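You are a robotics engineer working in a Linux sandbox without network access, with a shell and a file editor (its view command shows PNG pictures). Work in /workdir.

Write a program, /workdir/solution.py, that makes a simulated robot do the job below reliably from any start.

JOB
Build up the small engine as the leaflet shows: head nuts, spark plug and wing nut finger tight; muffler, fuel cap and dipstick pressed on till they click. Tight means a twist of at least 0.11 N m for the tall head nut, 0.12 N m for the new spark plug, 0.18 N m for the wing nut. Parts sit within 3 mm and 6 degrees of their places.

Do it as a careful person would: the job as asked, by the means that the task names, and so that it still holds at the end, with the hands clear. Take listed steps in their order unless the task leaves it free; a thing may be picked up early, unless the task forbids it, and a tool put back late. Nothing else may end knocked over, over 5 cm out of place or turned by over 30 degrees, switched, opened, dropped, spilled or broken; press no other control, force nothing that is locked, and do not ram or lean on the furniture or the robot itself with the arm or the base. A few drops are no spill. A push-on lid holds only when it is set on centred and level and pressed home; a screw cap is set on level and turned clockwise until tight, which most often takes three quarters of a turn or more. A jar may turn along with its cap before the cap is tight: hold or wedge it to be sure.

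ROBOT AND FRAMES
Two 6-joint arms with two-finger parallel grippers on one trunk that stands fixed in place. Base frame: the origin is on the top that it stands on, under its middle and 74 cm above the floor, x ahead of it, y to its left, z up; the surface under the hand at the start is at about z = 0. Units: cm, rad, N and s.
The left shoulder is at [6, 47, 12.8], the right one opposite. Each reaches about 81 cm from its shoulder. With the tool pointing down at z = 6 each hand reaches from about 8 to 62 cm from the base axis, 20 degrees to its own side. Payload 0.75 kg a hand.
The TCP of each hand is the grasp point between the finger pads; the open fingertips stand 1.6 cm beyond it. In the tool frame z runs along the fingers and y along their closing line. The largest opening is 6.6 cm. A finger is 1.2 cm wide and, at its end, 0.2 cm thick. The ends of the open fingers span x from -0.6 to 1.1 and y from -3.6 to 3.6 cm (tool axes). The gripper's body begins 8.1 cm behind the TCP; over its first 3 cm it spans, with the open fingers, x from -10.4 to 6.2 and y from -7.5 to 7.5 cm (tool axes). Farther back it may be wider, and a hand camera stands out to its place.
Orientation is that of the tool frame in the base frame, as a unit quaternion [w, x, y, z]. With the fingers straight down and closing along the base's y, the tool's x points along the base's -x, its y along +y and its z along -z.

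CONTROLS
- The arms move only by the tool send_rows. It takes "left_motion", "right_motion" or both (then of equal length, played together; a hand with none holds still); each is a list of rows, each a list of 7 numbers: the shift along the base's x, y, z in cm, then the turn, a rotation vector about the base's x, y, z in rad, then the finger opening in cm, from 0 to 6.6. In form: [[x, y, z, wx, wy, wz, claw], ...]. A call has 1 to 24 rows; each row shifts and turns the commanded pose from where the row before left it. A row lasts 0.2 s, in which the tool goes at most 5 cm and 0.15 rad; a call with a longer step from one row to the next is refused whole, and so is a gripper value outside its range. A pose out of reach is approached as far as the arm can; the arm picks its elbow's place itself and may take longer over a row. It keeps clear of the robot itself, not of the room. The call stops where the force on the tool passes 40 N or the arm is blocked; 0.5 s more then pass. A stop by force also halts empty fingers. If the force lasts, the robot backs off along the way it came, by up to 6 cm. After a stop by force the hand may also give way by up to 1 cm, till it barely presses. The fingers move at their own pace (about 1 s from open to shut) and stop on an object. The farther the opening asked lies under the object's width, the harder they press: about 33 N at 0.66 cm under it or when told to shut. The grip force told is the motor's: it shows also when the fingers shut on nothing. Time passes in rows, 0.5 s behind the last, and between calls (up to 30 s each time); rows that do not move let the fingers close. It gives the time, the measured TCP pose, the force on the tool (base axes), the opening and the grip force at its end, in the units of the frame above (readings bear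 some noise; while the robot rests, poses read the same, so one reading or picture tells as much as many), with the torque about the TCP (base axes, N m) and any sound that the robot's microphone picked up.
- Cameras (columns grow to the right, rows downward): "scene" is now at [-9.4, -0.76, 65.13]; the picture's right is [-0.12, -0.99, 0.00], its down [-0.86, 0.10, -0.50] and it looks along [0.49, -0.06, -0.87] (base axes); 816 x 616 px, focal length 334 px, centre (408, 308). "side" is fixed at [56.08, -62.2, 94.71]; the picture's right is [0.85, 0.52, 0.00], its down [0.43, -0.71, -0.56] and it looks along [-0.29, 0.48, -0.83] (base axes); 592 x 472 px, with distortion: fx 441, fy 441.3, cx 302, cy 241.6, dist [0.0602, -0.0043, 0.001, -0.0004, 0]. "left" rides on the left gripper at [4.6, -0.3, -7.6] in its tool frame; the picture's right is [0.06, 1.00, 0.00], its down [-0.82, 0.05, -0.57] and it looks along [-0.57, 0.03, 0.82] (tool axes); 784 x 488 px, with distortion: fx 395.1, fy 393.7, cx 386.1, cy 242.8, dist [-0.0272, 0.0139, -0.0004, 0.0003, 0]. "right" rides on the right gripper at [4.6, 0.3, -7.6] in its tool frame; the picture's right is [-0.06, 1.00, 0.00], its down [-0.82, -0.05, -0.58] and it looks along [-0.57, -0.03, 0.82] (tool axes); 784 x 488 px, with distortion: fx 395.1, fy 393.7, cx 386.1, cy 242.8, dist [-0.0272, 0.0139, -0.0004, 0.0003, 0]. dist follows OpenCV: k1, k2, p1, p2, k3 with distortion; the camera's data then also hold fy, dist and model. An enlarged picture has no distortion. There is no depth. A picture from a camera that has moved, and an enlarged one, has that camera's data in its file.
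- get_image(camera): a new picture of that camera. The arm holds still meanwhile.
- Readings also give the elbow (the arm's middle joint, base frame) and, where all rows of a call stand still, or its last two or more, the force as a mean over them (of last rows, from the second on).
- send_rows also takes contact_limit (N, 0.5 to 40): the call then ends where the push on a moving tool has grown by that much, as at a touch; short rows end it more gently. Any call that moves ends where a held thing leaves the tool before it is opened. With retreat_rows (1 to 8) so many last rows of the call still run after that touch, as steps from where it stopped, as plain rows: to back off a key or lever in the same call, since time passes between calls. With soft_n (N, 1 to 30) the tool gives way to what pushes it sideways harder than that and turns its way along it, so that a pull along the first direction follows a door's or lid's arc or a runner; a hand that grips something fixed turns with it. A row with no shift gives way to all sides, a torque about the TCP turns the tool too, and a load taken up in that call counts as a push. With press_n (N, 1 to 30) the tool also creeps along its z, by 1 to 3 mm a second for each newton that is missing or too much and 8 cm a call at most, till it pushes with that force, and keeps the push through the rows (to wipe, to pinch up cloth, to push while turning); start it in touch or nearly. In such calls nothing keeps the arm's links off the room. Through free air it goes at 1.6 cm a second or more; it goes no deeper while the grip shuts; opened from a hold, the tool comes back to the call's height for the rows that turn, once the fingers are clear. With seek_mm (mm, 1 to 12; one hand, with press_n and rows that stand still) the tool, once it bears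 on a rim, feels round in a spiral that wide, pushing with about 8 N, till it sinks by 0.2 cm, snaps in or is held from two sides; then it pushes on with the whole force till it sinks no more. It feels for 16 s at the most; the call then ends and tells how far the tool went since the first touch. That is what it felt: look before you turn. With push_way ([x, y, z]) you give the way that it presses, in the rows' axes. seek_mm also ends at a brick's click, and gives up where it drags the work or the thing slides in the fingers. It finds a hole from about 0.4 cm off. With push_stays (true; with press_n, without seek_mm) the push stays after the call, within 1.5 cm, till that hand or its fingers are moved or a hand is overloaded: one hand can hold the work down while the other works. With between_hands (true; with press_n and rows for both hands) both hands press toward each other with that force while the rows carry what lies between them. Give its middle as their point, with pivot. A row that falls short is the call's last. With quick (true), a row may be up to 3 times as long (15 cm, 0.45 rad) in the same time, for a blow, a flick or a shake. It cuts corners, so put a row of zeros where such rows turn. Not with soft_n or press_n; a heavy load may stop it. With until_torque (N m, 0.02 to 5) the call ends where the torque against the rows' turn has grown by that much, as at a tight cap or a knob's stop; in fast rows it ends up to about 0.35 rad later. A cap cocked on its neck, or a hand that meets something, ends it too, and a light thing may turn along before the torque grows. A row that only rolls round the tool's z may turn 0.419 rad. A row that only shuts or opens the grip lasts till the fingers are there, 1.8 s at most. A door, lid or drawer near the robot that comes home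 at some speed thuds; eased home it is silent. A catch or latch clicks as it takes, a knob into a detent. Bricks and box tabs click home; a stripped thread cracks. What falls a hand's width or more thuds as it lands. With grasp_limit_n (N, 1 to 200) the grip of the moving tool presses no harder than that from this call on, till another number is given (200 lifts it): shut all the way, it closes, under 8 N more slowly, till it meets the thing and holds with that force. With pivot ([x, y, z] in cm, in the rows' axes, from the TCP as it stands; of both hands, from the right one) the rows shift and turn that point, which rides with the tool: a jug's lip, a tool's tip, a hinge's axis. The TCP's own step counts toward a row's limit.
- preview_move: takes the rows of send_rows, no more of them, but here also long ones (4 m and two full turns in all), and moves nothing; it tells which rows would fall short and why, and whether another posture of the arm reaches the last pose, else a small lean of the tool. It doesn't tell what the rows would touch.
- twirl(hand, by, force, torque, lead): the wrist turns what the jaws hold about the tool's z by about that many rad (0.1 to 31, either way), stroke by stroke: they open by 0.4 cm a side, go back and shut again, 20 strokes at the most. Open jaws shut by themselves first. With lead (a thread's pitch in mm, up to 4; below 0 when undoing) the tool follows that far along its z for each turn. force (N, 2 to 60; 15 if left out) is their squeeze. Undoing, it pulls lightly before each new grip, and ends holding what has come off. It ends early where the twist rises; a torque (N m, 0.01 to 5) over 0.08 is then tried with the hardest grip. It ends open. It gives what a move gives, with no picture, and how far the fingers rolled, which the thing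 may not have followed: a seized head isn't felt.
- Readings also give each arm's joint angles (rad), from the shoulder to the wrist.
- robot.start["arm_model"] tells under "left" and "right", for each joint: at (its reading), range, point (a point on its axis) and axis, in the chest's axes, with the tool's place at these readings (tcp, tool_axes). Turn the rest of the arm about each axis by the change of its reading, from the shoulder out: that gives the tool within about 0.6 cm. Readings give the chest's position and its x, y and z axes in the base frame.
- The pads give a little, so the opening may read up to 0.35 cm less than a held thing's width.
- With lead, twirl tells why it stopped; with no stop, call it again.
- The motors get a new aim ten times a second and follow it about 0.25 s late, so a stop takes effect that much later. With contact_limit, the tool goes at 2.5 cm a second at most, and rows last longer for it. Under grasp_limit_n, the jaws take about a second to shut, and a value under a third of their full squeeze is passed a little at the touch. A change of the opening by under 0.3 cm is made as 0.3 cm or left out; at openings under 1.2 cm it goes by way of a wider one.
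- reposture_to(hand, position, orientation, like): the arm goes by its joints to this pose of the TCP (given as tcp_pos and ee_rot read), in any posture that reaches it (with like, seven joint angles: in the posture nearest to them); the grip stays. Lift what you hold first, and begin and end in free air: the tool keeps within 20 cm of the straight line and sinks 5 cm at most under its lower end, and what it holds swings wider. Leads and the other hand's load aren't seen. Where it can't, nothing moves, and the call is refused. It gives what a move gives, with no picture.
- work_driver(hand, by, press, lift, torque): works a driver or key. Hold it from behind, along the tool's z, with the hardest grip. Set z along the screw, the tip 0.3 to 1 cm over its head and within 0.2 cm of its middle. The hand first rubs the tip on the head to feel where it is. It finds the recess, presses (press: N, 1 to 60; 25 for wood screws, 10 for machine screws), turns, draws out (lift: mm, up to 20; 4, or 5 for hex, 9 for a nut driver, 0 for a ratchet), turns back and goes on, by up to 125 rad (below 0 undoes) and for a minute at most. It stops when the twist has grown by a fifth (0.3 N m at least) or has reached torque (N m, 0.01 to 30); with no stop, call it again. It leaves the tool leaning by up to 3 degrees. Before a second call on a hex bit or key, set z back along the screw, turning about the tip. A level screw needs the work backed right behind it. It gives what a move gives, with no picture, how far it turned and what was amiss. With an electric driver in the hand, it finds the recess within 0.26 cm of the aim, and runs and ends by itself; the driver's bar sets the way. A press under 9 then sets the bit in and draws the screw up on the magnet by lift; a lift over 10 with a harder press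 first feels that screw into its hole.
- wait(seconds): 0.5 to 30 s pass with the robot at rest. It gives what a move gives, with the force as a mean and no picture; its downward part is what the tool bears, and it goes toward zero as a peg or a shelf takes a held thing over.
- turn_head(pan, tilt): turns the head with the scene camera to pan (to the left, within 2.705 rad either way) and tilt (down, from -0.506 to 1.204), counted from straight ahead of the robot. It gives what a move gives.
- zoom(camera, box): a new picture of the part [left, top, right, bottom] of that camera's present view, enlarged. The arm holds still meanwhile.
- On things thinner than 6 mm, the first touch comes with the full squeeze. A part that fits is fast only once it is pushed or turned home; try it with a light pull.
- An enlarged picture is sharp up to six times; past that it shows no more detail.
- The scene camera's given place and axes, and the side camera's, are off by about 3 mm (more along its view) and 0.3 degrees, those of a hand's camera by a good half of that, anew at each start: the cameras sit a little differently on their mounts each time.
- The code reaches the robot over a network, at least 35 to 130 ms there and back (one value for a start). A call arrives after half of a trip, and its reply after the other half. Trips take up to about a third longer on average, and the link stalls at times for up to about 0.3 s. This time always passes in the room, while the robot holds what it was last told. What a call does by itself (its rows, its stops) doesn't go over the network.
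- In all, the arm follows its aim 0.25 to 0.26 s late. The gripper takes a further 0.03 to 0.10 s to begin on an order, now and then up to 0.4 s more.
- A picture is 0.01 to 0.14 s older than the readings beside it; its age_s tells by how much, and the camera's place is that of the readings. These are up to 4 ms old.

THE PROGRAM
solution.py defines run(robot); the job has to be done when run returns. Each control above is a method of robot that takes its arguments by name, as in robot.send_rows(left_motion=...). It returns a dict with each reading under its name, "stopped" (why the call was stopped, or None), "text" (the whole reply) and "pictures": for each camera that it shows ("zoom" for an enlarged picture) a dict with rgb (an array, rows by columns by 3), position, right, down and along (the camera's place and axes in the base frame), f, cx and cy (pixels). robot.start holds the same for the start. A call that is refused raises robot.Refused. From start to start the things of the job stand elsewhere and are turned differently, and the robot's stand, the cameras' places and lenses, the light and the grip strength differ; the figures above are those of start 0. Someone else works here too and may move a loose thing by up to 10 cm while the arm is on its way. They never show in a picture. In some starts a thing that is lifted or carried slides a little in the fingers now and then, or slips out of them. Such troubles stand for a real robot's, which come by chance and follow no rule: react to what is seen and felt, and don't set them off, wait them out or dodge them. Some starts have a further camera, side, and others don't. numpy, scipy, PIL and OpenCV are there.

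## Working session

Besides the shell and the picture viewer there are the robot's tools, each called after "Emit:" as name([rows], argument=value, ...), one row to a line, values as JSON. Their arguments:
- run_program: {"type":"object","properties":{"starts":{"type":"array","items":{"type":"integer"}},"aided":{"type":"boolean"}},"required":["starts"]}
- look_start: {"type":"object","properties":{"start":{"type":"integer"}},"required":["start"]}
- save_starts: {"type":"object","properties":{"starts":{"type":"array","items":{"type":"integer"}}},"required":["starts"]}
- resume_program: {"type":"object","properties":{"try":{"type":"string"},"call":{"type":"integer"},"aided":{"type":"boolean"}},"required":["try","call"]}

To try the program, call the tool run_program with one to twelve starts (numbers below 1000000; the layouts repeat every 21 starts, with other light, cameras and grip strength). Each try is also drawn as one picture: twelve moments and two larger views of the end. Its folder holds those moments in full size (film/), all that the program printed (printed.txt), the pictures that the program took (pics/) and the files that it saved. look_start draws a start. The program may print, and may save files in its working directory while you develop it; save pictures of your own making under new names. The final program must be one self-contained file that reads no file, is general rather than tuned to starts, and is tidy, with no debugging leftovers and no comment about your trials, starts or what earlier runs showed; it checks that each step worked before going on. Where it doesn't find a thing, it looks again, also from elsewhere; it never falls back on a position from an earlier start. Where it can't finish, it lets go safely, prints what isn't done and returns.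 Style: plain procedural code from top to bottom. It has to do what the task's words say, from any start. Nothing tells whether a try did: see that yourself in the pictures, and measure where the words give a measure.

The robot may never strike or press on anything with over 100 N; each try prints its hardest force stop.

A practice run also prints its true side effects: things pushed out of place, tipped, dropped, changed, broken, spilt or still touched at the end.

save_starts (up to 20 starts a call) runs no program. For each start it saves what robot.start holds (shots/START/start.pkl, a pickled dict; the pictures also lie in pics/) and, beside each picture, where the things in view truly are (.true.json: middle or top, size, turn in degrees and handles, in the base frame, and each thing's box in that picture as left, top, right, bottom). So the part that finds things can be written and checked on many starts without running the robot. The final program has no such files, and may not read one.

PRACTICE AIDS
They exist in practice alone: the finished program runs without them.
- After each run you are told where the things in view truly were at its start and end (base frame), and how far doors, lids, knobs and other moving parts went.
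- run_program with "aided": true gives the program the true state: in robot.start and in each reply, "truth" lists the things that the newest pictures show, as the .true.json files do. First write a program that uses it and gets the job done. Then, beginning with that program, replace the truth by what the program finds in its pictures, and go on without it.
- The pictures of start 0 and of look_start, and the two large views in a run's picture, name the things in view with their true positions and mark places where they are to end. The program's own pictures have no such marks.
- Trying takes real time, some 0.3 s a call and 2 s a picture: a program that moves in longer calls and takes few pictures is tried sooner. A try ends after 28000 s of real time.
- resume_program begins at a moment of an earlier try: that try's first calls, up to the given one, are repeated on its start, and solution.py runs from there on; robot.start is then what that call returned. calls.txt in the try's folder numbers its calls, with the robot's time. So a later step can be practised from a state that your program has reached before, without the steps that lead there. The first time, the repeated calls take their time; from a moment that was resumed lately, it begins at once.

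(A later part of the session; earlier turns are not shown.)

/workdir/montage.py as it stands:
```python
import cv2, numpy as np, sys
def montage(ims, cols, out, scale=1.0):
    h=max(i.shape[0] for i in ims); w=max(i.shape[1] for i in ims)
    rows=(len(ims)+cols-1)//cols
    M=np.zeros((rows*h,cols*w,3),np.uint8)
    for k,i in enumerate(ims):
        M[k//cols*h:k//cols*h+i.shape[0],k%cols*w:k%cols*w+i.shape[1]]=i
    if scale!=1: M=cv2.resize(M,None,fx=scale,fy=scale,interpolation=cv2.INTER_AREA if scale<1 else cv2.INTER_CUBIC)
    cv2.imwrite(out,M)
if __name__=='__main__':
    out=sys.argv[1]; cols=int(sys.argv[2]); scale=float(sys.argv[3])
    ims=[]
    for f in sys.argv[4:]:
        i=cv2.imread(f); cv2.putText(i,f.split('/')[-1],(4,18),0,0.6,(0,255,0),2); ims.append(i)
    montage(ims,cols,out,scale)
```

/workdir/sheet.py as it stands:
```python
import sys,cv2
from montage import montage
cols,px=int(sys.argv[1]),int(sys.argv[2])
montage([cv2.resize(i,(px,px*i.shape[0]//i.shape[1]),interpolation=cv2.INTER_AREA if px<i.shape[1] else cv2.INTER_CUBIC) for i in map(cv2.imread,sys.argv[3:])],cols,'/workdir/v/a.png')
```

```bash
cd /workdir; for s in 1 4 7; do echo == $s; grep -a "STEP\|TROUBLE\|truth\|real\|found with\|Error" runs/025_start$s/log.txt | sed 's/array//g; s/  */ /g' | cut -c1-170 | head -70; done
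```

```text
== 1
[54|65s] found with scene missing ['head nut']
[59|94s] found with right missing []
[59|94s] STEP intake valve
[74|113s] TROUBLE the intake valve is not in the hand ['bring:190', 'take:131', '<lambda>:48', 'sight_held:55']
[78|122s] STEP intake valve
[104|122s] found with scene missing ['head nut']
[109|148s] found with left missing []
[121|168s] TROUBLE the arm was held up ['bring:190', 'take:121', '<lambda>:48', 'settle:147']
[125|176s] STEP intake valve
[165|218s] TROUBLE the arm was held up ['bring:191', 'lower_into:150', '<lambda>:48', 'settle:147']
[175|247s] STEP intake valve
[267|330s] TROUBLE the intake valve does not go in ['bring:191', 'lower_into:158']
[277|361s] STEP intake valve
[371|445s] TROUBLE the intake valve does not go in ['bring:191', 'lower_into:158']
[381|475s] STEP intake valve
[473|557s] TROUBLE the intake valve does not go in ['bring:191', 'lower_into:158']
[483|589s] real 735 cpu 91
== 4
[54|69s] found with scene missing ['head nut']
[58|100s] found with left missing []
[58|100s] STEP intake valve
[88|141s] truth [(([-0.68, 0.69, -0.09]), 12.5, 126.0, 0)]
[88|141s] STEP exhaust valve
[126|201s] TROUBLE the exhaust valve stands too high []
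[129|208s] STEP exhaust valve
[131|212s] truth [(([-0.81, 0.8 , -0.17]), 12.5, 118.0, 0)]
[131|212s] STEP dowel sleeve
[172|254s] truth [(([-0.85, 0.67, -0.21]), 16.0, -134.0, 0)]
[172|254s] STEP dowel sleeve
[239|314s] truth [(([-0.74, 0.87, -0.12]), 16.0, 132.0, 0)]
[239|314s] STEP gasket
[272|349s] truth [(([-0.85, 0.8 , -0.02]), 16.1, -90.0, 0)]
[272|349s] STEP head
[305|386s] truth [(([-0.85, 0.9 , -0.04]), 17.7, -90.0, 0)]
[305|386s] STEP head nut
[308|396s] TROUBLE the head nut is not where it was ['bring:190', 'take:115', 'lose:14']
[311|403s] STEP head nut
[381|527s] truth [(([-0.84, 0.79, -0.18]), 19.6, 175.0, 0)]
[381|527s] STEP head nut
[514|705s] truth [(([-0.86, 0.97, -0.33]), 19.6, 177.0, 0)]
[514|705s] STEP head nut
[514|705s] TROUBLE there is no way to take the head nut ['bring:194']
[517|726s] STEP head nut
[517|726s] TROUBLE there is no way to take the head nut ['bring:194']
[519|741s] STEP head nut
[519|741s] TROUBLE there is no way to take the head nut ['bring:194']
[521|756s] STEP head nut
[521|756s] TROUBLE there is no way to take the head nut ['bring:194']
[523|772s] STEP head nut
[523|772s] TROUBLE there is no way to take the head nut ['bring:194']
[525|789s] STEP head nut
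[525|789s] TROUBLE there is no way to take the head nut ['bring:194']
[527|805s] real 1018 cpu 136
== 7
[57|68s] found with scene missing ['dowel sleeve', 'head nut', 'fuel cap']
[63|98s] found with left missing []
[63|98s] STEP intake valve
[101|149s] TROUBLE the arm was held up ['bring:191', 'lower_into:150', '<lambda>:48', 'settle:147']
[110|173s] STEP intake valve
[200|254s] TROUBLE the intake valve does not go in ['bring:191', 'lower_into:158']
[209|279s] STEP intake valve
[257|328s] truth [(([ 0.95, -0.46, -0.09]), 12.5, 110.0, 0)]
[257|328s] STEP exhaust valve
[275|351s] TROUBLE the exhaust valve is not in the hand ['bring:191', 'lower_into:147', '<lambda>:48', 'sight_held:55']
[285|380s] STEP exhaust valve
[319|419s] truth [(([ 0.9 , -0.43, -0.18]), 12.5, 133.0, 0)]
[319|419s] STEP dowel sleeve
[355|462s] truth [(([ 0.91, -0.39, 0.01]), 16.0, 48.0, 0)]
[355|462s] STEP dowel sleeve
[470|596s] TROUBLE the dowel sleeve does not go in ['bring:191', 'lower_into:158']
[478|622s] STEP dowel sleeve
[513|660s] truth [(([ 0.92, -0.35, -0.05]), 16.0, 135.0, 0)]
[513|660s] STEP gasket
[630|783s] TROUBLE the gasket does not go in ['bring:191', 'lower_into:158']
[638|802s] STEP gasket
[755|927s] TROUBLE the gasket does not go in ['bring:191', 'lower_into:158']
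[763|946s] STEP gasket
[786|967s] TROUBLE the gasket is not in the hand ['bring:190', 'take:131', '<lambda>:48', 'sight_held:55']
[789|974s] STEP gasket
[813|974s] found with scene missing ['head nut', 'element', 'fuel cap']
[817|994s] found with right missing []
[840|1025s] truth [(([ 0.93, -0.31, 0.15]), 16.1, -90.0, 0)]
[840|1025s] STEP head
[871|1067s] truth [(([ 0.94, -0.42, 0.07]), 17.7, -90.0, 0)]
[871|1067s] STEP head nut
[951|1205s] truth [(([ 0.91, -0.35, 0.02]), 19.6, -110.0, 0)]
[951|1205s] STEP head nut
[958|1219s] TROUBLE the arm was held up ['bring:190', 'take:121', '<lambda>:48', 'settle:147']
[961|1226s] STEP head nut
[967|1236s] TROUBLE the arm was held up ['bring:190', 'take:121', '<lambda>:48', 'settle:147']
[970|1243s] STEP head nut
[976|1252s] TROUBLE the arm was held up ['bring:190', 'take:121', '<lambda>:48', 'settle:147']
[979|1260s] STEP head nut
[985|1269s] TROUBLE the arm was held up ['bring:190', 'take:121', '<lambda>:48', 'settle:147']
[988|1276s] STEP head nut
[994|1286s] TROUBLE the arm was held up ['bring:190', 'take:121', '<lambda>:48', 'settle:147']
[997|1293s] STEP head nut
[1003|1302s] TROUBLE the arm was held up ['bring:190', 'take:121', '<lambda>:48', 'settle:147']
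[1006|1309s] real 1720 cpu 116
```

```bash
cd /workdir; W=170 ./lg 025_start1 59 200; ls runs/025_start1/ov | sed -n 1,40p | tr '\n' ' '
```

```text
[59|94s] blob right [43. -4.] 186 head nut
[59|94s] found with right missing []
[59|94s] survey: head[31 23] gasket[44 29] muffler[55 25] strainer[50 17] dowel sleeve[43 17] dipstick[47 -38] spark plug[46 -34] lid[36 -35] wing nut[37 -27] element[17 
[59|94s] == checkpoint survey
[59|94s] STEP intake valve
[59|94s] plan intake valve at [22.3 -40.6 0.2] 2.94 right lean 52 [1.2 -0.1 2.6 -0.5 1.1 -1.] [1.3 0. 1.9 -1. 0.7 1.4]
[61|101s] part intake valve 0.58 n 142 off [-0.03 0.01 0.03] [0.2 0.4 -0.3]
[68|107s] part intake valve 0.64 n 266 off [-0.03 0.04 0.07] [0.6 0.8 -0.3]
[71|110s] fingers (0,) w=0.44 g=33.0 F=[1.0, 6.8, -0.3] M=[0.01, 0.09, 0.03]
[72|110s] ! send_rows stopped=stopped in row 4 (right hand): the held thing left the tool; the commanded pose is now the measured one
[74|113s] held intake valve 0.55 (0.55/0.66) n 49 off [-0.04 0.09 0.] [2.2 -1. -2.9] w=0.0
[74|113s] TROUBLE the intake valve is not in the hand ['bring:190', 'take:131', '<lambda>:48', 'sight_held:55']
[75|114s] fingers (7.3999999999999995,) w=6.6 g=0.0 F=[0.0, -0.1, 0.3] M=[0.0, 0.0, 0.05]
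[76|116s] fingers (0.8,) w=0.8 g=0.0 F=[-1.7, -1.2, 1.5] M=[0.12, -0.1, 0.02]
[78|122s] STEP intake valve
[104|122s] found with scene missing ['head nut']
[107|148s] blob left [50. -31.] 280 None
[108|148s] blob left [48. -8.] 217 head nut
[109|148s] blob left [43. -6.] 174 head nut
[109|148s] found with left missing []
[109|148s] survey: dipstick[47 -38] spark plug[46 -34] head[31 23] gasket[44 29] muffler[55 25] strainer[50 17] dowel sleeve[43 17] element[17 -7] fuel cap[18 17] pan[24 
[109|148s] == checkpoint survey
[109|148s] plan intake valve at [22.3 -41.3 0.3] 2.93 right lean 52 [1.2 -0.1 2.7 -0.5 1. -1.1] [1.3 0. 1.9 -1. 0.7 1.4]
[113|161s] part intake valve 0.48 n 156 off [0.04 0.15 0.01] [0.4 0.6 -0.3]
[117|164s] part intake valve 0.61 n 283 off [-0.01 0. -0.09] [0. 0. -0.]
[118|164s] ! send_rows right hand out of reach, approached as far as the arm can=row 3 (row 3: the arm would meet the robot's body; short by 0.5 cm and 0.0 rad)
[120|166s] ! send_rows right hand out of reach, approached as far as the arm can=row 1 (row 1: the arm would meet the robot's body; short by 0.3 cm and 0.0 rad)
[121|168s] TROUBLE the arm was held up ['bring:190', 'take:121', '<lambda>:48', 'settle:147']
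[122|169s] fingers (7.3999999999999995,) w=6.6 g=0.1 F=[1.1, 0.0, 1.0] M=[-0.05, -0.06, -0.11]
[123|170s] fingers (2.3,) w=2.3 g=0.1 F=[1.9, 1.3, -2.7] M=[0.13, 0.09, 0.11]
[125|176s] STEP intake valve
[125|176s] plan intake valve at [22.3 -41.3 0.2] 3.26 right lean -75 [0.8 -0.2 2.6 -0.2 1. 1.5] [1.4 0.1 2.2 -1.9 0.8 -0.9]
[127|180s] part intake valve 0.70 n 166 off [-0.01 -0. 0.06] [0.1 0.1 -0.1]
[130|182s] part intake valve 0.69 n 330 off [-0.01 -0.01 0.01] [-0. -0. 0.]
[132|185s] fingers (0,) w=0.44 g=32.4 F=[1.9, 2.1, 6.5] M=[-0.03, 0.17, 0.09]
[134|186s] held intake valve 0.69 (0.69/0.72) n 106 off [0.03 -0.06 -0.] [-0. 0.6 -0.] w=0.44
[137|197s] held intake valve 0.74 (0.35/0.74) n 105 off [-0.16 0.05 -0.03] [0. 0.2 0.1] w=0.44
[139|198s] held intake valve 0.76 (0.76/0.76) n 103 off [0.04 -0.03 0.] [-0.1 0.1 -0.2] w=0.44
[147|206s] over seat [0.12 0.14 6.81] w=0.44 g=32.9 F=[-9.4, -16.0, 30.4] M=[-0.53, 0.61, 0.29]
[150|206s] held intake valve 0.75 (0.75/0.75) n 189 off [-0.02 0.01 -0.03] [0.1 -0.4 0.3] w=0.44
[158|212s] ! send_rows stopped=stopped in row 5 (right hand): the force on the tool passed its limit at 40 N (the readings are from after the
[159|214s] over seat [0.08 0.12 6.77] w=0.46 g=32.9 F=[-5.0, -9.5, 22.3] M=[-0.31, -0.06, -0.14]
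[162|215s] held intake valve 0.74 (0.74/0.74) n 187 off [-0.02 0.01 0.01] [-0. 0.2 -0.] w=0.46
[164|216s] ! send_rows stopped=stopped in row 1 (right hand): the force on the tool passed its limit at 40 N (the readings are from after the
[165|218s] TROUBLE the arm was held up ['bring:191', 'lower_into:150', '<lambda>:48', 'settle:147']
[166|220s] fingers (7.3999999999999995,) w=6.6 g=0.1 F=[0.8, -0.5, -1.1] M=[-0.03, -0.03, -0.08]
[172|241s] fingers (3.1399999999999997,) w=3.16 g=0.1 F=[0.3, 0.0, -0.9] M=[-0.01, -0.04, 0.0]
[174|244s] fingers (3.96,) w=3.96 g=0.0 F=[-1.1, -0.5, -0.6] M=[-0.02, -0.1, -0.01]
[175|247s] STEP intake valve
[175|247s] plan intake valve at [40.6 -50.7 0.3] 1.95 right lean 45 [0.4 0.1 2.4 -1.1 0.7 -1.] [1.2 0.1 1.8 -0.8 0.7 1.2]
[178|254s] part intake valve 0.55 n 153 off [-0.15 0.11 -0.07] [0.4 0.3 0.3]
[183|258s] part intake valve 0.54 n 273 off [-0.15 0.13 -0.02] [0.5 0.4 0.1]
[186|261s] fingers (0,) w=0.44 g=33.2 F=[-2.0, -0.6, 4.5] M=[0.17, 0.04, 0.12]
[188|263s] held intake valve 0.79 (0.79/0.82) n 63 off [0.03 0.07 -0.01] [-0.2 -0.1 0.2] w=0.44
[191|269s] held intake valve 0.65 (0.53/0.65) n 45 off [0.19 -0.03 -0.04] [0.2 -0.1 -0.2] w=0.44
[193|270s] held intake valve 0.66 (0.66/0.51) n 46 off [-0.01 -0.01 -0.] [0. -0.1 -0.] w=0.44
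0007_01_engine.jpg 0010_02_engine.jpg 0012_03_engine.jpg 0014_04_engine.jpg 0016_05_engine.jpg 0019_06_engine.jpg 0022_07_engine.jpg 0024_08_engine.jpg 0026_09_engine.jpg 0028_10_engine.jpg 0031_11_engine.jpg 0057_12_blob.jpg 0058_13_blob.jpg 0059_14_blob.jpg 0061_15_see_intake_valve_0.58.jpg 0068_16_see_intake_valve_0.64.jpg 0074_17_held_intake_valve_0.55.jpg 0107_18_blob.jpg 0108_19_blob.jpg 0109_20_blob.jpg 0113_21_see_intake_valve_0.48.jpg 0117_22_see_intake_valve_0.61.jpg 0127_23_see_intake_valve_0.70.jpg 0130_24_see_intake_valve_0.69.jpg 0134_25_held_intake_valve_0.69.jpg 0137_26_held_intake_valve_0.74.jpg 0139_27_held_intake_valve_0.76.jpg 0150_28_held_intake_valve_0.75.jpg 0150_29_held_intake_valve_0.75.jpg 0162_30_held_intake_valve_0.74.jpg 0162_31_held_intake_valve_0.74.jpg 0178_32_see_intake_valve_0.55.jpg 0183_33_see_intake_valve_0.54.jpg 0188_34_held_intake_valve_0.79.jpg 0191_35_held_intake_valve_0.65.jpg 0193_36_held_intake_valve_0.66.jpg 0204_37_held_intake_valve_0.75.jpg 0204_38_held_intake_valve_0.75.jpg 0215_39_held_intake_valve_0.76.jpg 0215_40_held_intake_valve_0.76.jpg 
```

```bash
cd /workdir && W=130 ./lg 025_start1 194 267 | grep -a "over seat\|!" ; echo; W=130 ./lg 025_start4 59 131 | grep -av "fingers\|part "; echo; W=130 ./lg 025_start7 63 320 | grep -a "over seat\|!\|plan\|TROUBLE\|seated"; python3 sheet.py 4 380 runs/025_start1/ov/{0139_27,0150_29,0193_36,0204_38}*
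```

```text
[201|277s] over seat [0.09 0.01 5.69] w=0.46 g=32.6 F=[-0.5, -1.3, 5.1] M=[-0.13, 0.05, -0.07]
[212|286s] over seat [0.17 -0.04 5.68] w=0.44 g=33.4 F=[0.5, -0.5, 6.9] M=[-0.17, 0.12, 0.01]
[219|291s] over seat [0.23 0.03 5.69] w=0.44 g=32.3 F=[2.3, 1.7, 8.5] M=[-0.29, 0.2, -0.03]
[227|297s] over seat [0.12 -0.06 5.8] w=0.44 g=32.8 F=[0.2, 1.8, 6.1] M=[-0.21, 0.07, -0.02]
[235|304s] over seat [0.22 0.18 5.7] w=0.44 g=33.1 F=[-0.6, 3.1, 7.7] M=[-0.3, 0.09, -0.04]
[244|311s] over seat [0.03 -0.06 5.96] w=0.44 g=33.0 F=[-0.5, 1.5, 9.1] M=[-0.26, 0.18, -0.03]
[255|319s] over seat [0.15 0.14 5.6] w=0.44 g=33.1 F=[1.8, 1.2, 7.0] M=[-0.25, 0.04, 0.01]
[256|321s] over seat [0.36 0.22 5.49] w=0.46 g=33.1 F=[0.6, 0.9, 11.8] M=[-0.32, 0.24, 0.06]
[266|328s] over seat [0.12 0.1 5.68] w=0.44 g=33.2 F=[0.4, 1.8, 5.6] M=[-0.1, -0.03, -0.02]

[77|125s] held intake valve 0.73 (0.73/0.73) n 64 off [0.02 -0.07 -0.04] [-0.1 0.6 0.1] w=0.44
[80|134s] held intake valve 0.63 (0.42/0.63) n 55 off [0.08 0.12 0.02] [1.2 -0.2 -1.2] w=0.44
[82|134s] held intake valve 0.61 (0.61/0.51) n 40 off [0.01 -0. 0.01] [-0. -0.2 0.] w=0.44
[84|137s] over seat [0.01 -0.05 5.27] w=0.44 g=33.1 F=[0.6, 1.4, 4.1] M=[-0.17, 0.08, -0.07]
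[85|138s] over seat [0.02 -0.03 4.42] w=0.44 g=33.0 F=[0.5, 0.3, 4.1] M=[-0.13, 0.09, 0.01]
[88|141s] seated intake valve 0.09 0.55 n 59 at [-0.03 -0.03 0.07] tilt 0.8
[88|141s] truth [(([-0.68, 0.69, -0.09]), 12.5, 126.0, 0)]
[88|141s] == checkpoint done intake valve
[88|141s] STEP exhaust valve
[88|141s] plan exhaust valve at [31.3 -20.9 0.3] 2.24 right lean -68 [0.6 0.1 2.3 0.4 0.6 -1.1] [1.4 0.5 1.5 -1.3 1. -1.4]
[98|154s] held exhaust valve 0.74 (0.74/0.75) n 93 off [-0.01 -0.03 -0.02] [-0.2 -0. -0.4] w=0.44
[101|161s] held exhaust valve 0.76 (0.76/0.76) n 93 off [-0.02 -0.02 0.01] [-0.1 0.1 -0.1] w=0.44
[104|163s] held exhaust valve 0.77 (0.77/0.76) n 94 off [0.04 -0.01 0.01] [-0. 0.3 -0.] w=0.44
[107|166s] over seat [0.1 0.03 5.4] w=0.44 g=32.9 F=[0.3, 2.9, 4.4] M=[-0.15, 0.0, -0.06]
[108|168s] over seat [0.11 0.02 4.48] w=0.44 g=33.0 F=[2.5, 4.3, 4.3] M=[-0.04, -0.03, -0.09]
[111|171s] seated exhaust valve 0.2 0.68 n 62 at [0.05 0. 0.22] tilt 1.7
[115|185s] seated exhaust valve 0.36 0.74 n 49 at [0.11 -0.06 0.37] tilt 1.6
[120|189s] . {'press_n': 10, 'push_way': [0, 0, -1]} [34.52, 5.38, 17.36] [4.3, -6.3, 14.0] 
[121|191s] . {'press_n': 17, 'push_way': [0, 0, -1]} [34.5, 5.43, 17.35] [2.1, -1.9, 20.7] 
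[122|194s] . {'press_n': 24, 'push_way': [0, 0, -1]} [34.49, 5.46, 17.33] [0.5, 1.1, 26.9] 
[123|196s] . {'press_n': 30, 'push_way': [0, 0, -1]} [34.49, 5.48, 17.32] [1.1, -0.6, 35.5] 
[126|201s] seated exhaust valve 0.88 0.79 n 58 at [0.09 -0.06 0.95] tilt 3.8
[126|201s] TROUBLE the exhaust valve stands too high []
[129|208s] STEP exhaust valve
[131|212s] seated exhaust valve 0.15 0.70 n 61 at [0.05 -0.05 0.16] tilt 0.9
[131|212s] truth [(([-0.81, 0.8 , -0.17]), 12.5, 118.0, 0)]
[131|212s] == checkpoint done exhaust valve
[131|212s] STEP dowel sleeve
[131|212s] plan dowel sleeve at [53.3 9.5 -0.] 1.36 left lean 7 [-0.7 0.9 0.7 -0. 1.3 0.1] [-1. 0.2 1.5 0.1 1.3 -0.5]
[131|212s] plan dowel sleeve at [50.1 17.9 -0.] 1.16 left lean 0 [-0.6 0.7 1.2 0. 1.3 -0.1] [-1. 0.3 1.4 -0. 1.5 0.1]
[131|212s] plan dowel sleeve at [50.1 17.9 -0.] 1.16 left lean 0 [-0.6 0.7 1.2 0. 1.3 -0.1] [-1. 0.3 1.4 -0. 1.5 0.1]

[63|98s] plan intake valve at [22. -20.6 0.2] 2.67 right lean -75 [1.1 0.2 2. -0. 1. 2.8] [1.4 0.3 1.9 -1.8 0.9 -1.]
[92|139s] ! send_rows stopped=stopped in row 7 (right hand): the force on the tool passed its limit at 40 N (the readings are from
[93|142s] over seat [-0.01 0.2 6.91] w=0.46 g=29.5 F=[-7.0, -11.4, 18.9] M=[-0.49, 0.28, 0.1]
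[100|147s] ! send_rows stopped=stopped in row 1 (right hand): the force on the tool passed its limit at 47 N (the readings are fro
[101|149s] TROUBLE the arm was held up ['bring:191', 'lower_into:150', '<lambda>:48', 'settle:147']
[110|173s] plan intake valve at [19.1 -13.3 0.3] 1.95 right lean 45 [0.7 0.1 2.4 1.1 0.7 1.] [1.3 0.2 1.6 -0.8 0.8 1.2]
[129|198s] over seat [0.17 0.07 5.76] w=0.46 g=28.9 F=[0.9, 2.9, 9.5] M=[-0.34, 0.26, 0.0]
[140|206s] over seat [0.17 0.02 5.73] w=0.46 g=28.8 F=[0.0, 1.8, 8.4] M=[-0.26, 0.27, 0.04]
[150|214s] over seat [0.2 0.24 5.74] w=0.46 g=28.7 F=[-1.5, 3.2, 8.4] M=[-0.38, 0.16, -0.09]
[160|222s] over seat [0.14 -0.04 5.7] w=0.46 g=29.1 F=[2.0, 3.7, 7.7] M=[-0.15, 0.09, -0.02]
[169|229s] over seat [0.2 0.16 5.7] w=0.46 g=29.5 F=[-1.4, -2.2, 7.4] M=[-0.36, 0.13, -0.1]
[180|237s] over seat [0.09 -0.07 5.73] w=0.46 g=28.6 F=[-0.7, 2.4, 7.8] M=[-0.11, 0.07, -0.23]
[191|246s] over seat [0.17 0.09 5.76] w=0.46 g=28.9 F=[0.6, 2.7, 5.9] M=[-0.19, 0.02, -0.02]
[199|252s] over seat [0.1 -0.02 5.72] w=0.46 g=29.0 F=[-0.3, -0.3, 5.9] M=[-0.14, 0.09, -0.03]
[200|254s] TROUBLE the intake valve does not go in ['bring:191', 'lower_into:158']
[209|279s] plan intake valve at [19.1 -13.3 0.3] 1.95 right lean 45 [0.7 0.1 2.4 1.1 0.7 1.] [1.3 0.2 1.6 -0.7 0.8 1.2]
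[231|306s] over seat [0.33 0.05 6.04] w=0.46 g=28.8 F=[2.6, 1.9, 5.8] M=[-0.09, -0.01, 0.04]
[242|315s] over seat [0.28 -0.05 5.83] w=0.46 g=28.7 F=[1.1, 2.0, 6.3] M=[-0.23, 0.09, -0.02]
[253|323s] over seat [0.32 -0.08 5.65] w=0.46 g=29.1 F=[-0.6, -1.6, 8.2] M=[-0.31, 0.14, -0.05]
[254|325s] over seat [0.26 -0.12 4.4] w=0.46 g=29.2 F=[1.5, 0.6, 6.1] M=[-0.19, 0.04, 0.01]
[257|328s] seated intake valve 0.09 0.56 n 59 at [-0.01 0.01 0.09] tilt 0.6
[257|328s] plan exhaust valve at [12.2 -32.3 0.3] 2.13 right lean 52 [0.8 0.1 2.3 0.2 1.2 0.3] [1.3 0.3 1.5 -1. 1. 1.5]
[259|333s] plan exhaust valve at [12.3 -32.3 0.1] 2.79 right lean 68 [0.9 -0.1 2.5 0.2 1. 0.4] [1.4 0.4 1.7 -1.4 1. 1.9]
[275|351s] TROUBLE the exhaust valve is not in the hand ['bring:191', 'lower_into:147', '<lambda>:48', 'sight_held:55']
[285|380s] plan exhaust valve at [9.2 4.9 0.3] 2.20 left lean -68 [-1.3 0.3 2. -0.4 0.8 1.3] [-1.4 0.7 1.1 1.2 1.6 1.3]
[315|414s] over seat [0.2 0.05 5.57] w=0.46 g=28.7 F=[1.8, -1.5, 6.3] M=[0.17, 0.06, 0.07]
[316|416s] over seat [0.23 0.07 4.47] w=0.46 g=28.8 F=[1.4, -3.4, 3.7] M=[0.21, -0.12, 0.02]
[319|419s] seated exhaust valve 0.19 0.72 n 58 at [0.06 -0.01 0.18] tilt 1.6
[319|419s] plan dowel sleeve at [21.1 38.8 0.] 1.19 left lean 0 [-0.5 -0.3 2.7 -0. 0.8 0.] [-1.1 0.3 1.3 0. 1.5 -0.]
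[319|419s] plan dowel sleeve at [44.6 21.6 -0.] 1.16 left lean 0 [-0.6 0.5 1.5 -0. 1.1 -0.1] [-1.1 0.3 1.3 0. 1.5 -0.]
[319|419s] plan dowel sleeve at [44.6 21.6 -0.] 1.16 left lean 0 [-0.6 0.5 1.5 -0. 1.1 -0.1] [-1.1 0.3 1.3 0. 1.5 -0.]
```

View /workdir/v/a.png

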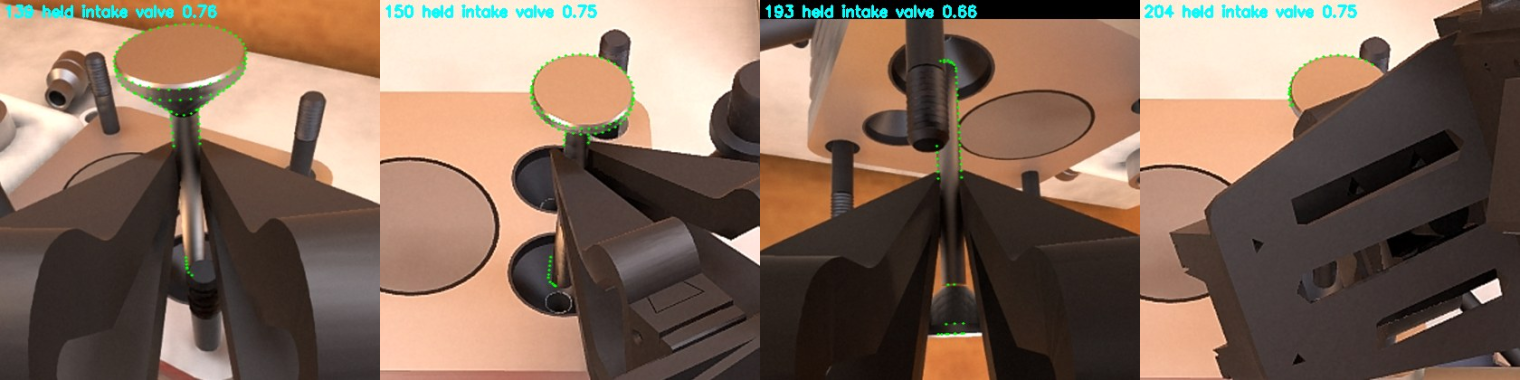

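```bash
cd /workdir; wc -l src/*.py; ls runs | tail -20
```

```text
  101 src/a_base.py
   43 src/b_arm.py
  150 src/c_solids.py
   59 src/d_robot_shape.py
  240 src/e_vision.py
  185 src/f_things.py
  146 src/g_world.py
  216 src/h_motion.py
  158 src/i_grasps.py
   51 src/j_start.py
  309 src/k_handling.py
  183 src/l_survey.py
  115 src/m_job.py
 1956 total
017_start6
018_start6
019_start6
020_start6
021_start6
022_start6
023_start6
024_start0
024_start1
024_start2
024_start3
024_start4
024_start5
024_start6
024_start7
024_start8
024_start9
025_start1
025_start4
025_start7
```

```bash
cd /workdir; cat src/a_base.py src/b_arm.py src/c_solids.py src/d_robot_shape.py
```

```text
"""Builds up the small engine as its leaflet shows.

Every thing is described by a few simple solids. Their edges are fitted to the pictures, which tells
where the engine and the parts are, where the hands truly stand and how a part sits in the fingers.
The same solids serve to choose grasps and paths that touch nothing else. Units: cm, rad, N.
"""
from functools import lru_cache
from itertools import product
from types import SimpleNamespace

import cv2
import numpy as np
from scipy.ndimage import map_coordinates
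from scipy.sparse.csgraph import dijkstra
from scipy.spatial import ConvexHull
from scipy.spatial.transform import Rotation

DEG = np.pi / 180
UP = np.array([0.0, 0.0, 1.0])
norm = np.linalg.norm


# ---------------------------------------------------------------- poses

def turn(vector):
    return cv2.Rodrigues(np.asarray(vector, float))[0]


def turn_vector(rotation):
    return Rotation.from_matrix(rotation).as_rotvec()


def about_x(angle):
    return turn([angle, 0, 0])


def about_y(angle):
    return turn([0, angle, 0])


def about_z(angle):
    return turn([0, 0, angle])


def pose(place=(0, 0, 0), rotation=np.eye(3)):
    result = np.zeros(np.broadcast_shapes(np.shape(place)[:-1], np.shape(rotation)[:-2]) + (4, 4))
    result[..., :3, :3], result[..., :3, 3], result[..., 3, 3] = rotation, place, 1
    return result


def inverse(frame):
    back = frame[..., :3, :3].swapaxes(-1, -2)
    return pose(-(back @ frame[..., :3, 3:])[..., 0], back)


def place(frame, points):
    """Points given in a frame (or in each of many frames), in the frame's own surroundings."""
    turned_points = np.asarray(points, float) @ frame[..., :3, :3].swapaxes(-1, -2)
    return turned_points + (frame[..., None, :3, 3] if frame.ndim > 2 and np.ndim(points) > 1 else frame[..., :3, 3])


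def shifted(frame, shift):
    return pose(frame[..., :3, 3] + shift, frame[..., :3, :3])


def backed(tool, distance):
    return tool @ pose(-UP * distance)


def turned(frame, vector, pivot):
    rotation = turn(vector)
    return pose(pivot + rotation @ (frame[:3, 3] - pivot), rotation @ frame[:3, :3])


def difference(start, end):
    """The shift and the turn that lead from one pose to another."""
    return np.r_[end[:3, 3] - start[:3, 3], turn_vector(end[:3, :3] @ start[:3, :3].T)]


def unit(vectors):
    return vectors / np.maximum(norm(vectors, axis=-1, keepdims=True), 1e-9)


def wrapped(angle, period=2 * np.pi):
    return (angle + period / 2) % period - period / 2


def heading(vector):
    return np.arctan2(vector[1], vector[0])


def tilt(frame):
    return np.arccos(np.clip(frame[2, 2], -1, 1))


def along(direction, origin=(0, 0, 0)):
    """A frame whose z points along the direction."""
    direction = unit(np.asarray(direction, float))
    return pose(origin, about_z(heading(direction)) @ about_y(np.arccos(direction[2])))




# ---------------------------------------------------------------- the arms' geometry

HANDS = ('left', 'right')
SHOULDER = {'left': np.array([6.0, 47.0, 12.8]), 'right': np.array([6.0, -47.0, 12.8])}
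UPPER_ARM, ELBOW_BEND, FOREARM, HAND = np.hypot(30, 5.955), np.arctan2(5.955, 30), 30.0, 19.97


def spins(axis, angles):
    """Rotations about the y (1) or z (2) axis for an array of angles."""
    a, b = (axis + 1) % 3, (axis + 2) % 3
    result = np.zeros(np.shape(angles) + (3, 3))
    result[..., axis, axis] = 1
    result[..., a, a] = result[..., b, b] = np.cos(angles)
    result[..., b, a], result[..., a, b] = np.sin(angles), -np.sin(angles)
    return result


def arm_links(hand, joints):
    """The elbow, the wrist and the tool's pose for one or many sets of joint angles."""
    q = np.moveaxis(np.asarray(joints, float), -1, 0)
    waist = spins(2, q[0])
    elbow = SHOULDER[hand] + (waist @ spins(1, q[1] + ELBOW_BEND))[..., 2] * UPPER_ARM
    forearm = waist @ spins(1, q[1] + q[2])
    wrist = elbow + forearm[..., 2] * FOREARM
    rotation = forearm @ spins(2, q[3]) @ spins(1, q[4]) @ spins(2, q[5])
    return elbow, wrist, pose(wrist + rotation[..., 2] * HAND, rotation)


def forward(hand, joints):
    return arm_links(hand, joints)[2]


def backward(hand, tool):
    """The joint angles for one or many poses of the tool; a pose too far off gives a straight elbow."""
    x, y, z = np.moveaxis(tool[..., :3, 3] - tool[..., :3, 2] * HAND - SHOULDER[hand], -1, 0)
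    bend = np.arccos(np.clip((x * x + y * y + z * z - UPPER_ARM ** 2 - FOREARM ** 2) / (2 * UPPER_ARM * FOREARM), -1, 1))
    waist = np.arctan2(y, x)
    lift = np.arctan2(np.hypot(x, y), z) - np.arctan2(FOREARM * np.sin(bend), UPPER_ARM + FOREARM * np.cos(bend))
    rest = (spins(2, waist) @ spins(1, lift + bend)).swapaxes(-1, -2) @ tool[..., :3, :3]
    return np.stack([waist, lift - ELBOW_BEND, bend + ELBOW_BEND, np.arctan2(rest[..., 1, 2], rest[..., 0, 2]),
                     np.arccos(rest[..., 2, 2].clip(-1, 1)), np.arctan2(rest[..., 2, 1], -rest[..., 2, 0])], -1)
# ---------------------------------------------------------------- solids

def lathe(outline, at=(0, 0), axis=UP, hollow=False, edges=True):
    """A turned solid; its outline of (radius, height) runs from the foot outward, up and back."""
    return SimpleNamespace(outline=np.array(outline, float), span=None, frame=along(axis, (*at, 0)[:3]),
                           hollow=hollow, edges=edges)


def rod(radius, low, high, at=(0, 0), **more):
    return lathe([(0, low), (radius, low), (radius, high), (0, high)], at, **more)


def pipe(radius, start, end, **more):
    way = np.subtract(end, start)
    return rod(radius, 0, norm(way), start, axis=way, **more)


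def ring(radius, height, at=(0, 0)):
    """No more than a circular edge."""
    return lathe([(radius, height), (radius + 1e-3, height)], at)


def prism(outline, low, high, frame=np.eye(4), hollow=False, edges=True):
    return SimpleNamespace(outline=np.array(outline, float), span=(low, high), frame=frame,
                           hollow=hollow, edges=edges)


def polygon(radius, corners, centre=(0, 0), phase=0.0):
    angles = phase + np.arange(corners) * 2 * np.pi / corners
    return np.c_[np.cos(angles), np.sin(angles)] * radius + centre


def oblong(x0, x1, y0, y1, radius=0.0):
    corners = [(x1 - radius, y1 - radius), (x0 + radius, y1 - radius),
               (x0 + radius, y0 + radius), (x1 - radius, y0 + radius)]
    arc = np.linspace(0, np.pi / 2, 6 if radius else 1)
    return np.array([(x + radius * np.cos(k * np.pi / 2 + a), y + radius * np.sin(k * np.pi / 2 + a))
                     for k, (x, y) in enumerate(corners) for a in arc])


def outline_distance(outline, u, v, skip_axis):
    """Signed distance of plane points from a closed outline."""
    nearest, inside = np.full(u.shape, 1e6, np.float32), np.zeros(u.shape, bool)
    for (u0, v0), (u1, v1) in zip(outline.tolist(), np.roll(outline, -1, 0).tolist()):
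        du, dv = u1 - u0, v1 - v0
        if dv:
            inside ^= ((v0 > v) != (v1 > v)) & (u < u0 + (v - v0) * du / dv)
        if not (skip_axis and u0 == u1 == 0):
            share = np.clip(((u - u0) * du + (v - v0) * dv) / (du * du + dv * dv + 1e-12), 0, 1)
            nearest = np.minimum(nearest, (u - u0 - share * du) ** 2 + (v - v0 - share * dv) ** 2)
    return np.where(inside, -1, 1) * np.sqrt(nearest)


def solid_distance(solid, points):
    x, y, z = np.moveaxis(place(inverse(solid.frame), points).astype(np.float32), -1, 0)
    if solid.span is None:
        return outline_distance(solid.outline, np.hypot(x, y), z, True)
    side = outline_distance(solid.outline, x, y, False)
    end = np.maximum(solid.span[0] - z, z - solid.span[1])
    return np.minimum(np.maximum(side, end), 0) + np.hypot(np.maximum(side, 0), np.maximum(end, 0))


def solid_box(solid):
    low, high = solid.outline.min(0), solid.outline.max(0)
    spans = [(-high[0], high[0])] * 2 + [(low[1], high[1])] if solid.span is None else \
        [*zip(low, high), solid.span]
    corners = place(solid.frame, list(product(*spans)))
    return corners.min(0), corners.max(0)


def spread(length, pitch, least=1, most=40):
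    count = int(np.clip(round(length / pitch), least, most))
    return (np.arange(count) + 0.5) / count


def solid_edges(solid, pitch):
    """Samples of a solid's creases (point, tangent) and of the lines that may become its contour."""
    creases, flanks = [np.zeros((0, 6))], [np.zeros((0, 16))]
    frame, outline = solid.frame, solid.outline
    ways = np.roll(outline, -1, 0) - outline
    for corner, way, before in zip(outline[len(outline) < 3:], ways, np.roll(ways, 1, 0)):
        sharp = unit(way) @ unit(before) < np.cos(25 * DEG)
        lines = []
        if solid.span is not None:
            lines = [(np.r_[corner, z], np.r_[way, 0]) for z in solid.span]
            lines += [(np.r_[corner, solid.span[0]], UP * np.ptp(solid.span))] * bool(sharp)
        else:
            if sharp and corner[0] > 0:
                angles = 2 * np.pi * spread(2 * np.pi * corner[0], pitch, 12, 48)
                ring = np.c_[np.cos(angles), np.sin(angles), 0 * angles]
                creases.append(np.c_[place(frame, ring * corner[0] + UP * corner[1]),
                                     np.cross(UP, ring) @ frame[:3, :3].T])
            if abs(way[1]) > 0.05 and corner[0] + way[0] / 2 > 0:
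                flanks += [np.r_[frame[:3, 3], frame[:3, :3].T.ravel(), corner + share * way,
                                 way[0] / way[1], side][None]
                           for share in spread(norm(way), pitch) for side in (-1, 1)]
        for start, line in lines:
            points = start + spread(norm(line), pitch)[:, None] * line
            creases.append(np.c_[place(frame, points), np.tile(frame[:3, :3] @ unit(line), (len(points), 1))])
    return np.vstack(creases), np.vstack(flanks)


def contour(flanks, eye):
    """Where the turned flanks are grazed by the view from the eye."""
    origin, axes = flanks[:, :3], flanks[:, 3:12].reshape(-1, 3, 3)
    radius, height, slope, side = flanks[:, 12:].T
    x, y, z = np.einsum('nij,nj->in', axes, eye - origin)
    cosine = (radius + slope * (z - height)) / np.maximum(np.hypot(x, y), 1e-6)
    angle = np.arctan2(y, x) + side * np.arccos(np.clip(cosine, -1, 1))
    outward = axes[:, 0] * np.cos(angle)[:, None] + axes[:, 1] * np.sin(angle)[:, None]
    points = origin + outward * radius[:, None] + axes[:, 2] * height[:, None]
    return np.c_[points, unit(outward * slope[:, None] + axes[:, 2])], np.abs(cosine) < 0.98


def build(solids, pitch, step, margin):
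    """A shape: a grid of signed distances from the solids, and the samples of their edges."""
    boxes = [solid_box(solid) for solid in solids]
    low = np.min([box[0] for box in boxes], 0) - margin
    high = np.max([box[1] for box in boxes], 0) + margin
    grid = np.full(np.ceil((high - low) / step).astype(int) + 1, margin, np.float32)
    for solid, box in zip(solids, boxes):
        if len(solid.outline) < 3:
            continue
        first = np.floor((box[0] - margin - low) / step + 1e-6).astype(int)
        last = np.minimum(np.ceil((box[1] + margin - low) / step).astype(int) + 1, grid.shape)
        for x in range(first[0], last[0], 16):
            block = np.s_[x:min(x + 16, last[0]), first[1]:last[1], first[2]:last[2]]
            distance = solid_distance(solid, np.moveaxis(np.mgrid[block], 0, -1) * step + low)
            grid[block] = np.maximum(grid[block], -distance) if solid.hollow else \
                np.minimum(grid[block], distance)
    samples = [solid_edges(solid, pitch) for solid in solids if solid.edges] or [(np.zeros((0, 6)), np.zeros((0, 16)))]
    grid = np.round(grid.clip(-margin, margin) * 127 / margin).astype(np.int8)
    return SimpleNamespace(grid=grid, low=low, high=high, step=step, margin=margin, solids=solids,
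                           middle=(low + high) / 2, size=norm(high - low - 2 * margin) / 2,
                           creases=np.vstack([s[0] for s in samples]), flanks=np.vstack([s[1] for s in samples]))


def box_corners(shape, frame):
    return place(frame, list(product(*zip(shape.low, shape.high))))


def distance_to(shape, points):
    """Signed distance of points (in the shape's frame) from it, at most the shape's margin."""
    cells = (points.reshape(-1, 3) - shape.low) / shape.step
    result = np.full(len(cells), shape.margin, np.float32)
    near = ((cells >= 0) & (cells <= np.array(shape.grid.shape) - 1)).all(1)
    result[near] = map_coordinates(shape.grid, cells[near].T, np.float32, order=1) * shape.margin / 127
    return result.reshape(points.shape[:-1])


# ---------------------------------------------------------------- the hand's shape (tool frame)

TIP = 1.6
FINGER_SECTIONS = [  # z, x from, x to, inner y, outer y, when shut
    (1.65, -0.55, 0.55, 0.0, 0.2), (-0.2, -1.0, 1.0, 0.05, 0.95), (-3.7, -2.0, 1.95, 0.4, 2.35),
    (-4.6, -2.3, 2.75, 0.45, 2.5), (-5.8, -2.6, 2.75, 0.45, 2.55), (-8.2, -2.0, 2.0, 0.45, 2.55)]
HAND_BLOCKS = [  # rail, motor, camera, bracket
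    list(product((-2.0, 2.0), (-7.5, 7.5), (-8.0, -11.2))),
    list(product((-3.6, 2.9), (-2.4, 2.4), (-9.2, -21.0))),
    [(x, y, z) for x, z in ((5.0, -7.2), (6.2, -8.7), (4.8, -9.7), (2.0, -9.3), (2.0, -8.4)) for y in (-1.3, 1.3)],
    [(x, y, z) for x, z in ((-9.6, -9.9), (-10.6, -12.6), (-6.6, -14.2), (-3.4, -13.4), (-3.4, -11.4))
     for y in (-2.8, 2.8)]]


def hand_pieces(opening):
    """The corners of the convex pieces that the hand is made of."""
    rings = [[(x, y + opening / 2, z) for x in (x0, x1) for y in (y0, y1)] for z, x0, x1, y0, y1 in FINGER_SECTIONS]
    finger = [np.vstack(rings[:2]), np.vstack(rings[1:3]), np.vstack(rings[2:])]
    return [piece * [1, side, 1] for piece in finger for side in (-1, 1)] + [np.array(b) for b in HAND_BLOCKS]


def hull_planes(corners, margin):
    return np.unique(ConvexHull(corners).equations.round(6), axis=0) - [0, 0, 0, margin]




def skin(corners, pitch):
    """Points all over a convex piece."""
    points = [corners]
    for triangle in corners[ConvexHull(corners).simplices]:
        count = int(np.ceil(norm(triangle - np.roll(triangle, 1, 0), axis=1).max() / pitch))
        points.append([(i, j, count - i - j) for i in range(count + 1) for j in range(count + 1 - i)] @ triangle / count)
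    points = np.vstack(points)
    return np.vstack([corners, points[np.unique(np.round(points / pitch), axis=0, return_index=True)[1]]])


@lru_cache(None)
def shut_hand():
    """Balls (x, y, z, radius) that cover the shut hand, and the side to which each moves as it opens."""
    pieces = zip(hand_pieces(0), np.repeat([0.35, 0.6, 1.2, 2.2, 2.2], 2), np.repeat([0, 0, 0.3, 1, 1], 2),
                 [-1, 1] * 3 + [0] * 4)
    return np.vstack([np.c_[points, np.tile([radius, side], (len(points), 1))]
                      for piece, pitch, radius, side in pieces for points in [skin(piece, pitch)]])


def hand_balls(opening):
    balls = shut_hand()
    return balls[:, :4] + np.outer(balls[:, 4], [0, opening / 2, 0, 0])


def link_corners(start, end, half):
    """A box round one of the arm's links."""
    return place(along(end - start, start), list(product((-half, half), (-half, half), (-half, norm(end - start) + half))))


POSTS = [((0, 0), 2.6, 70), ((0, 0), 5.5, 5)] + \
    [(SHOULDER[hand][:2], radius, top) for hand in HANDS for radius, top in ((10.2, 2.2), (7.0, 17))]
POST_CORNERS = [np.array([(*corner, z) for corner in polygon(radius + 0.3, 12, at) for z in (0, top)]) for at, radius, top in POSTS]
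```

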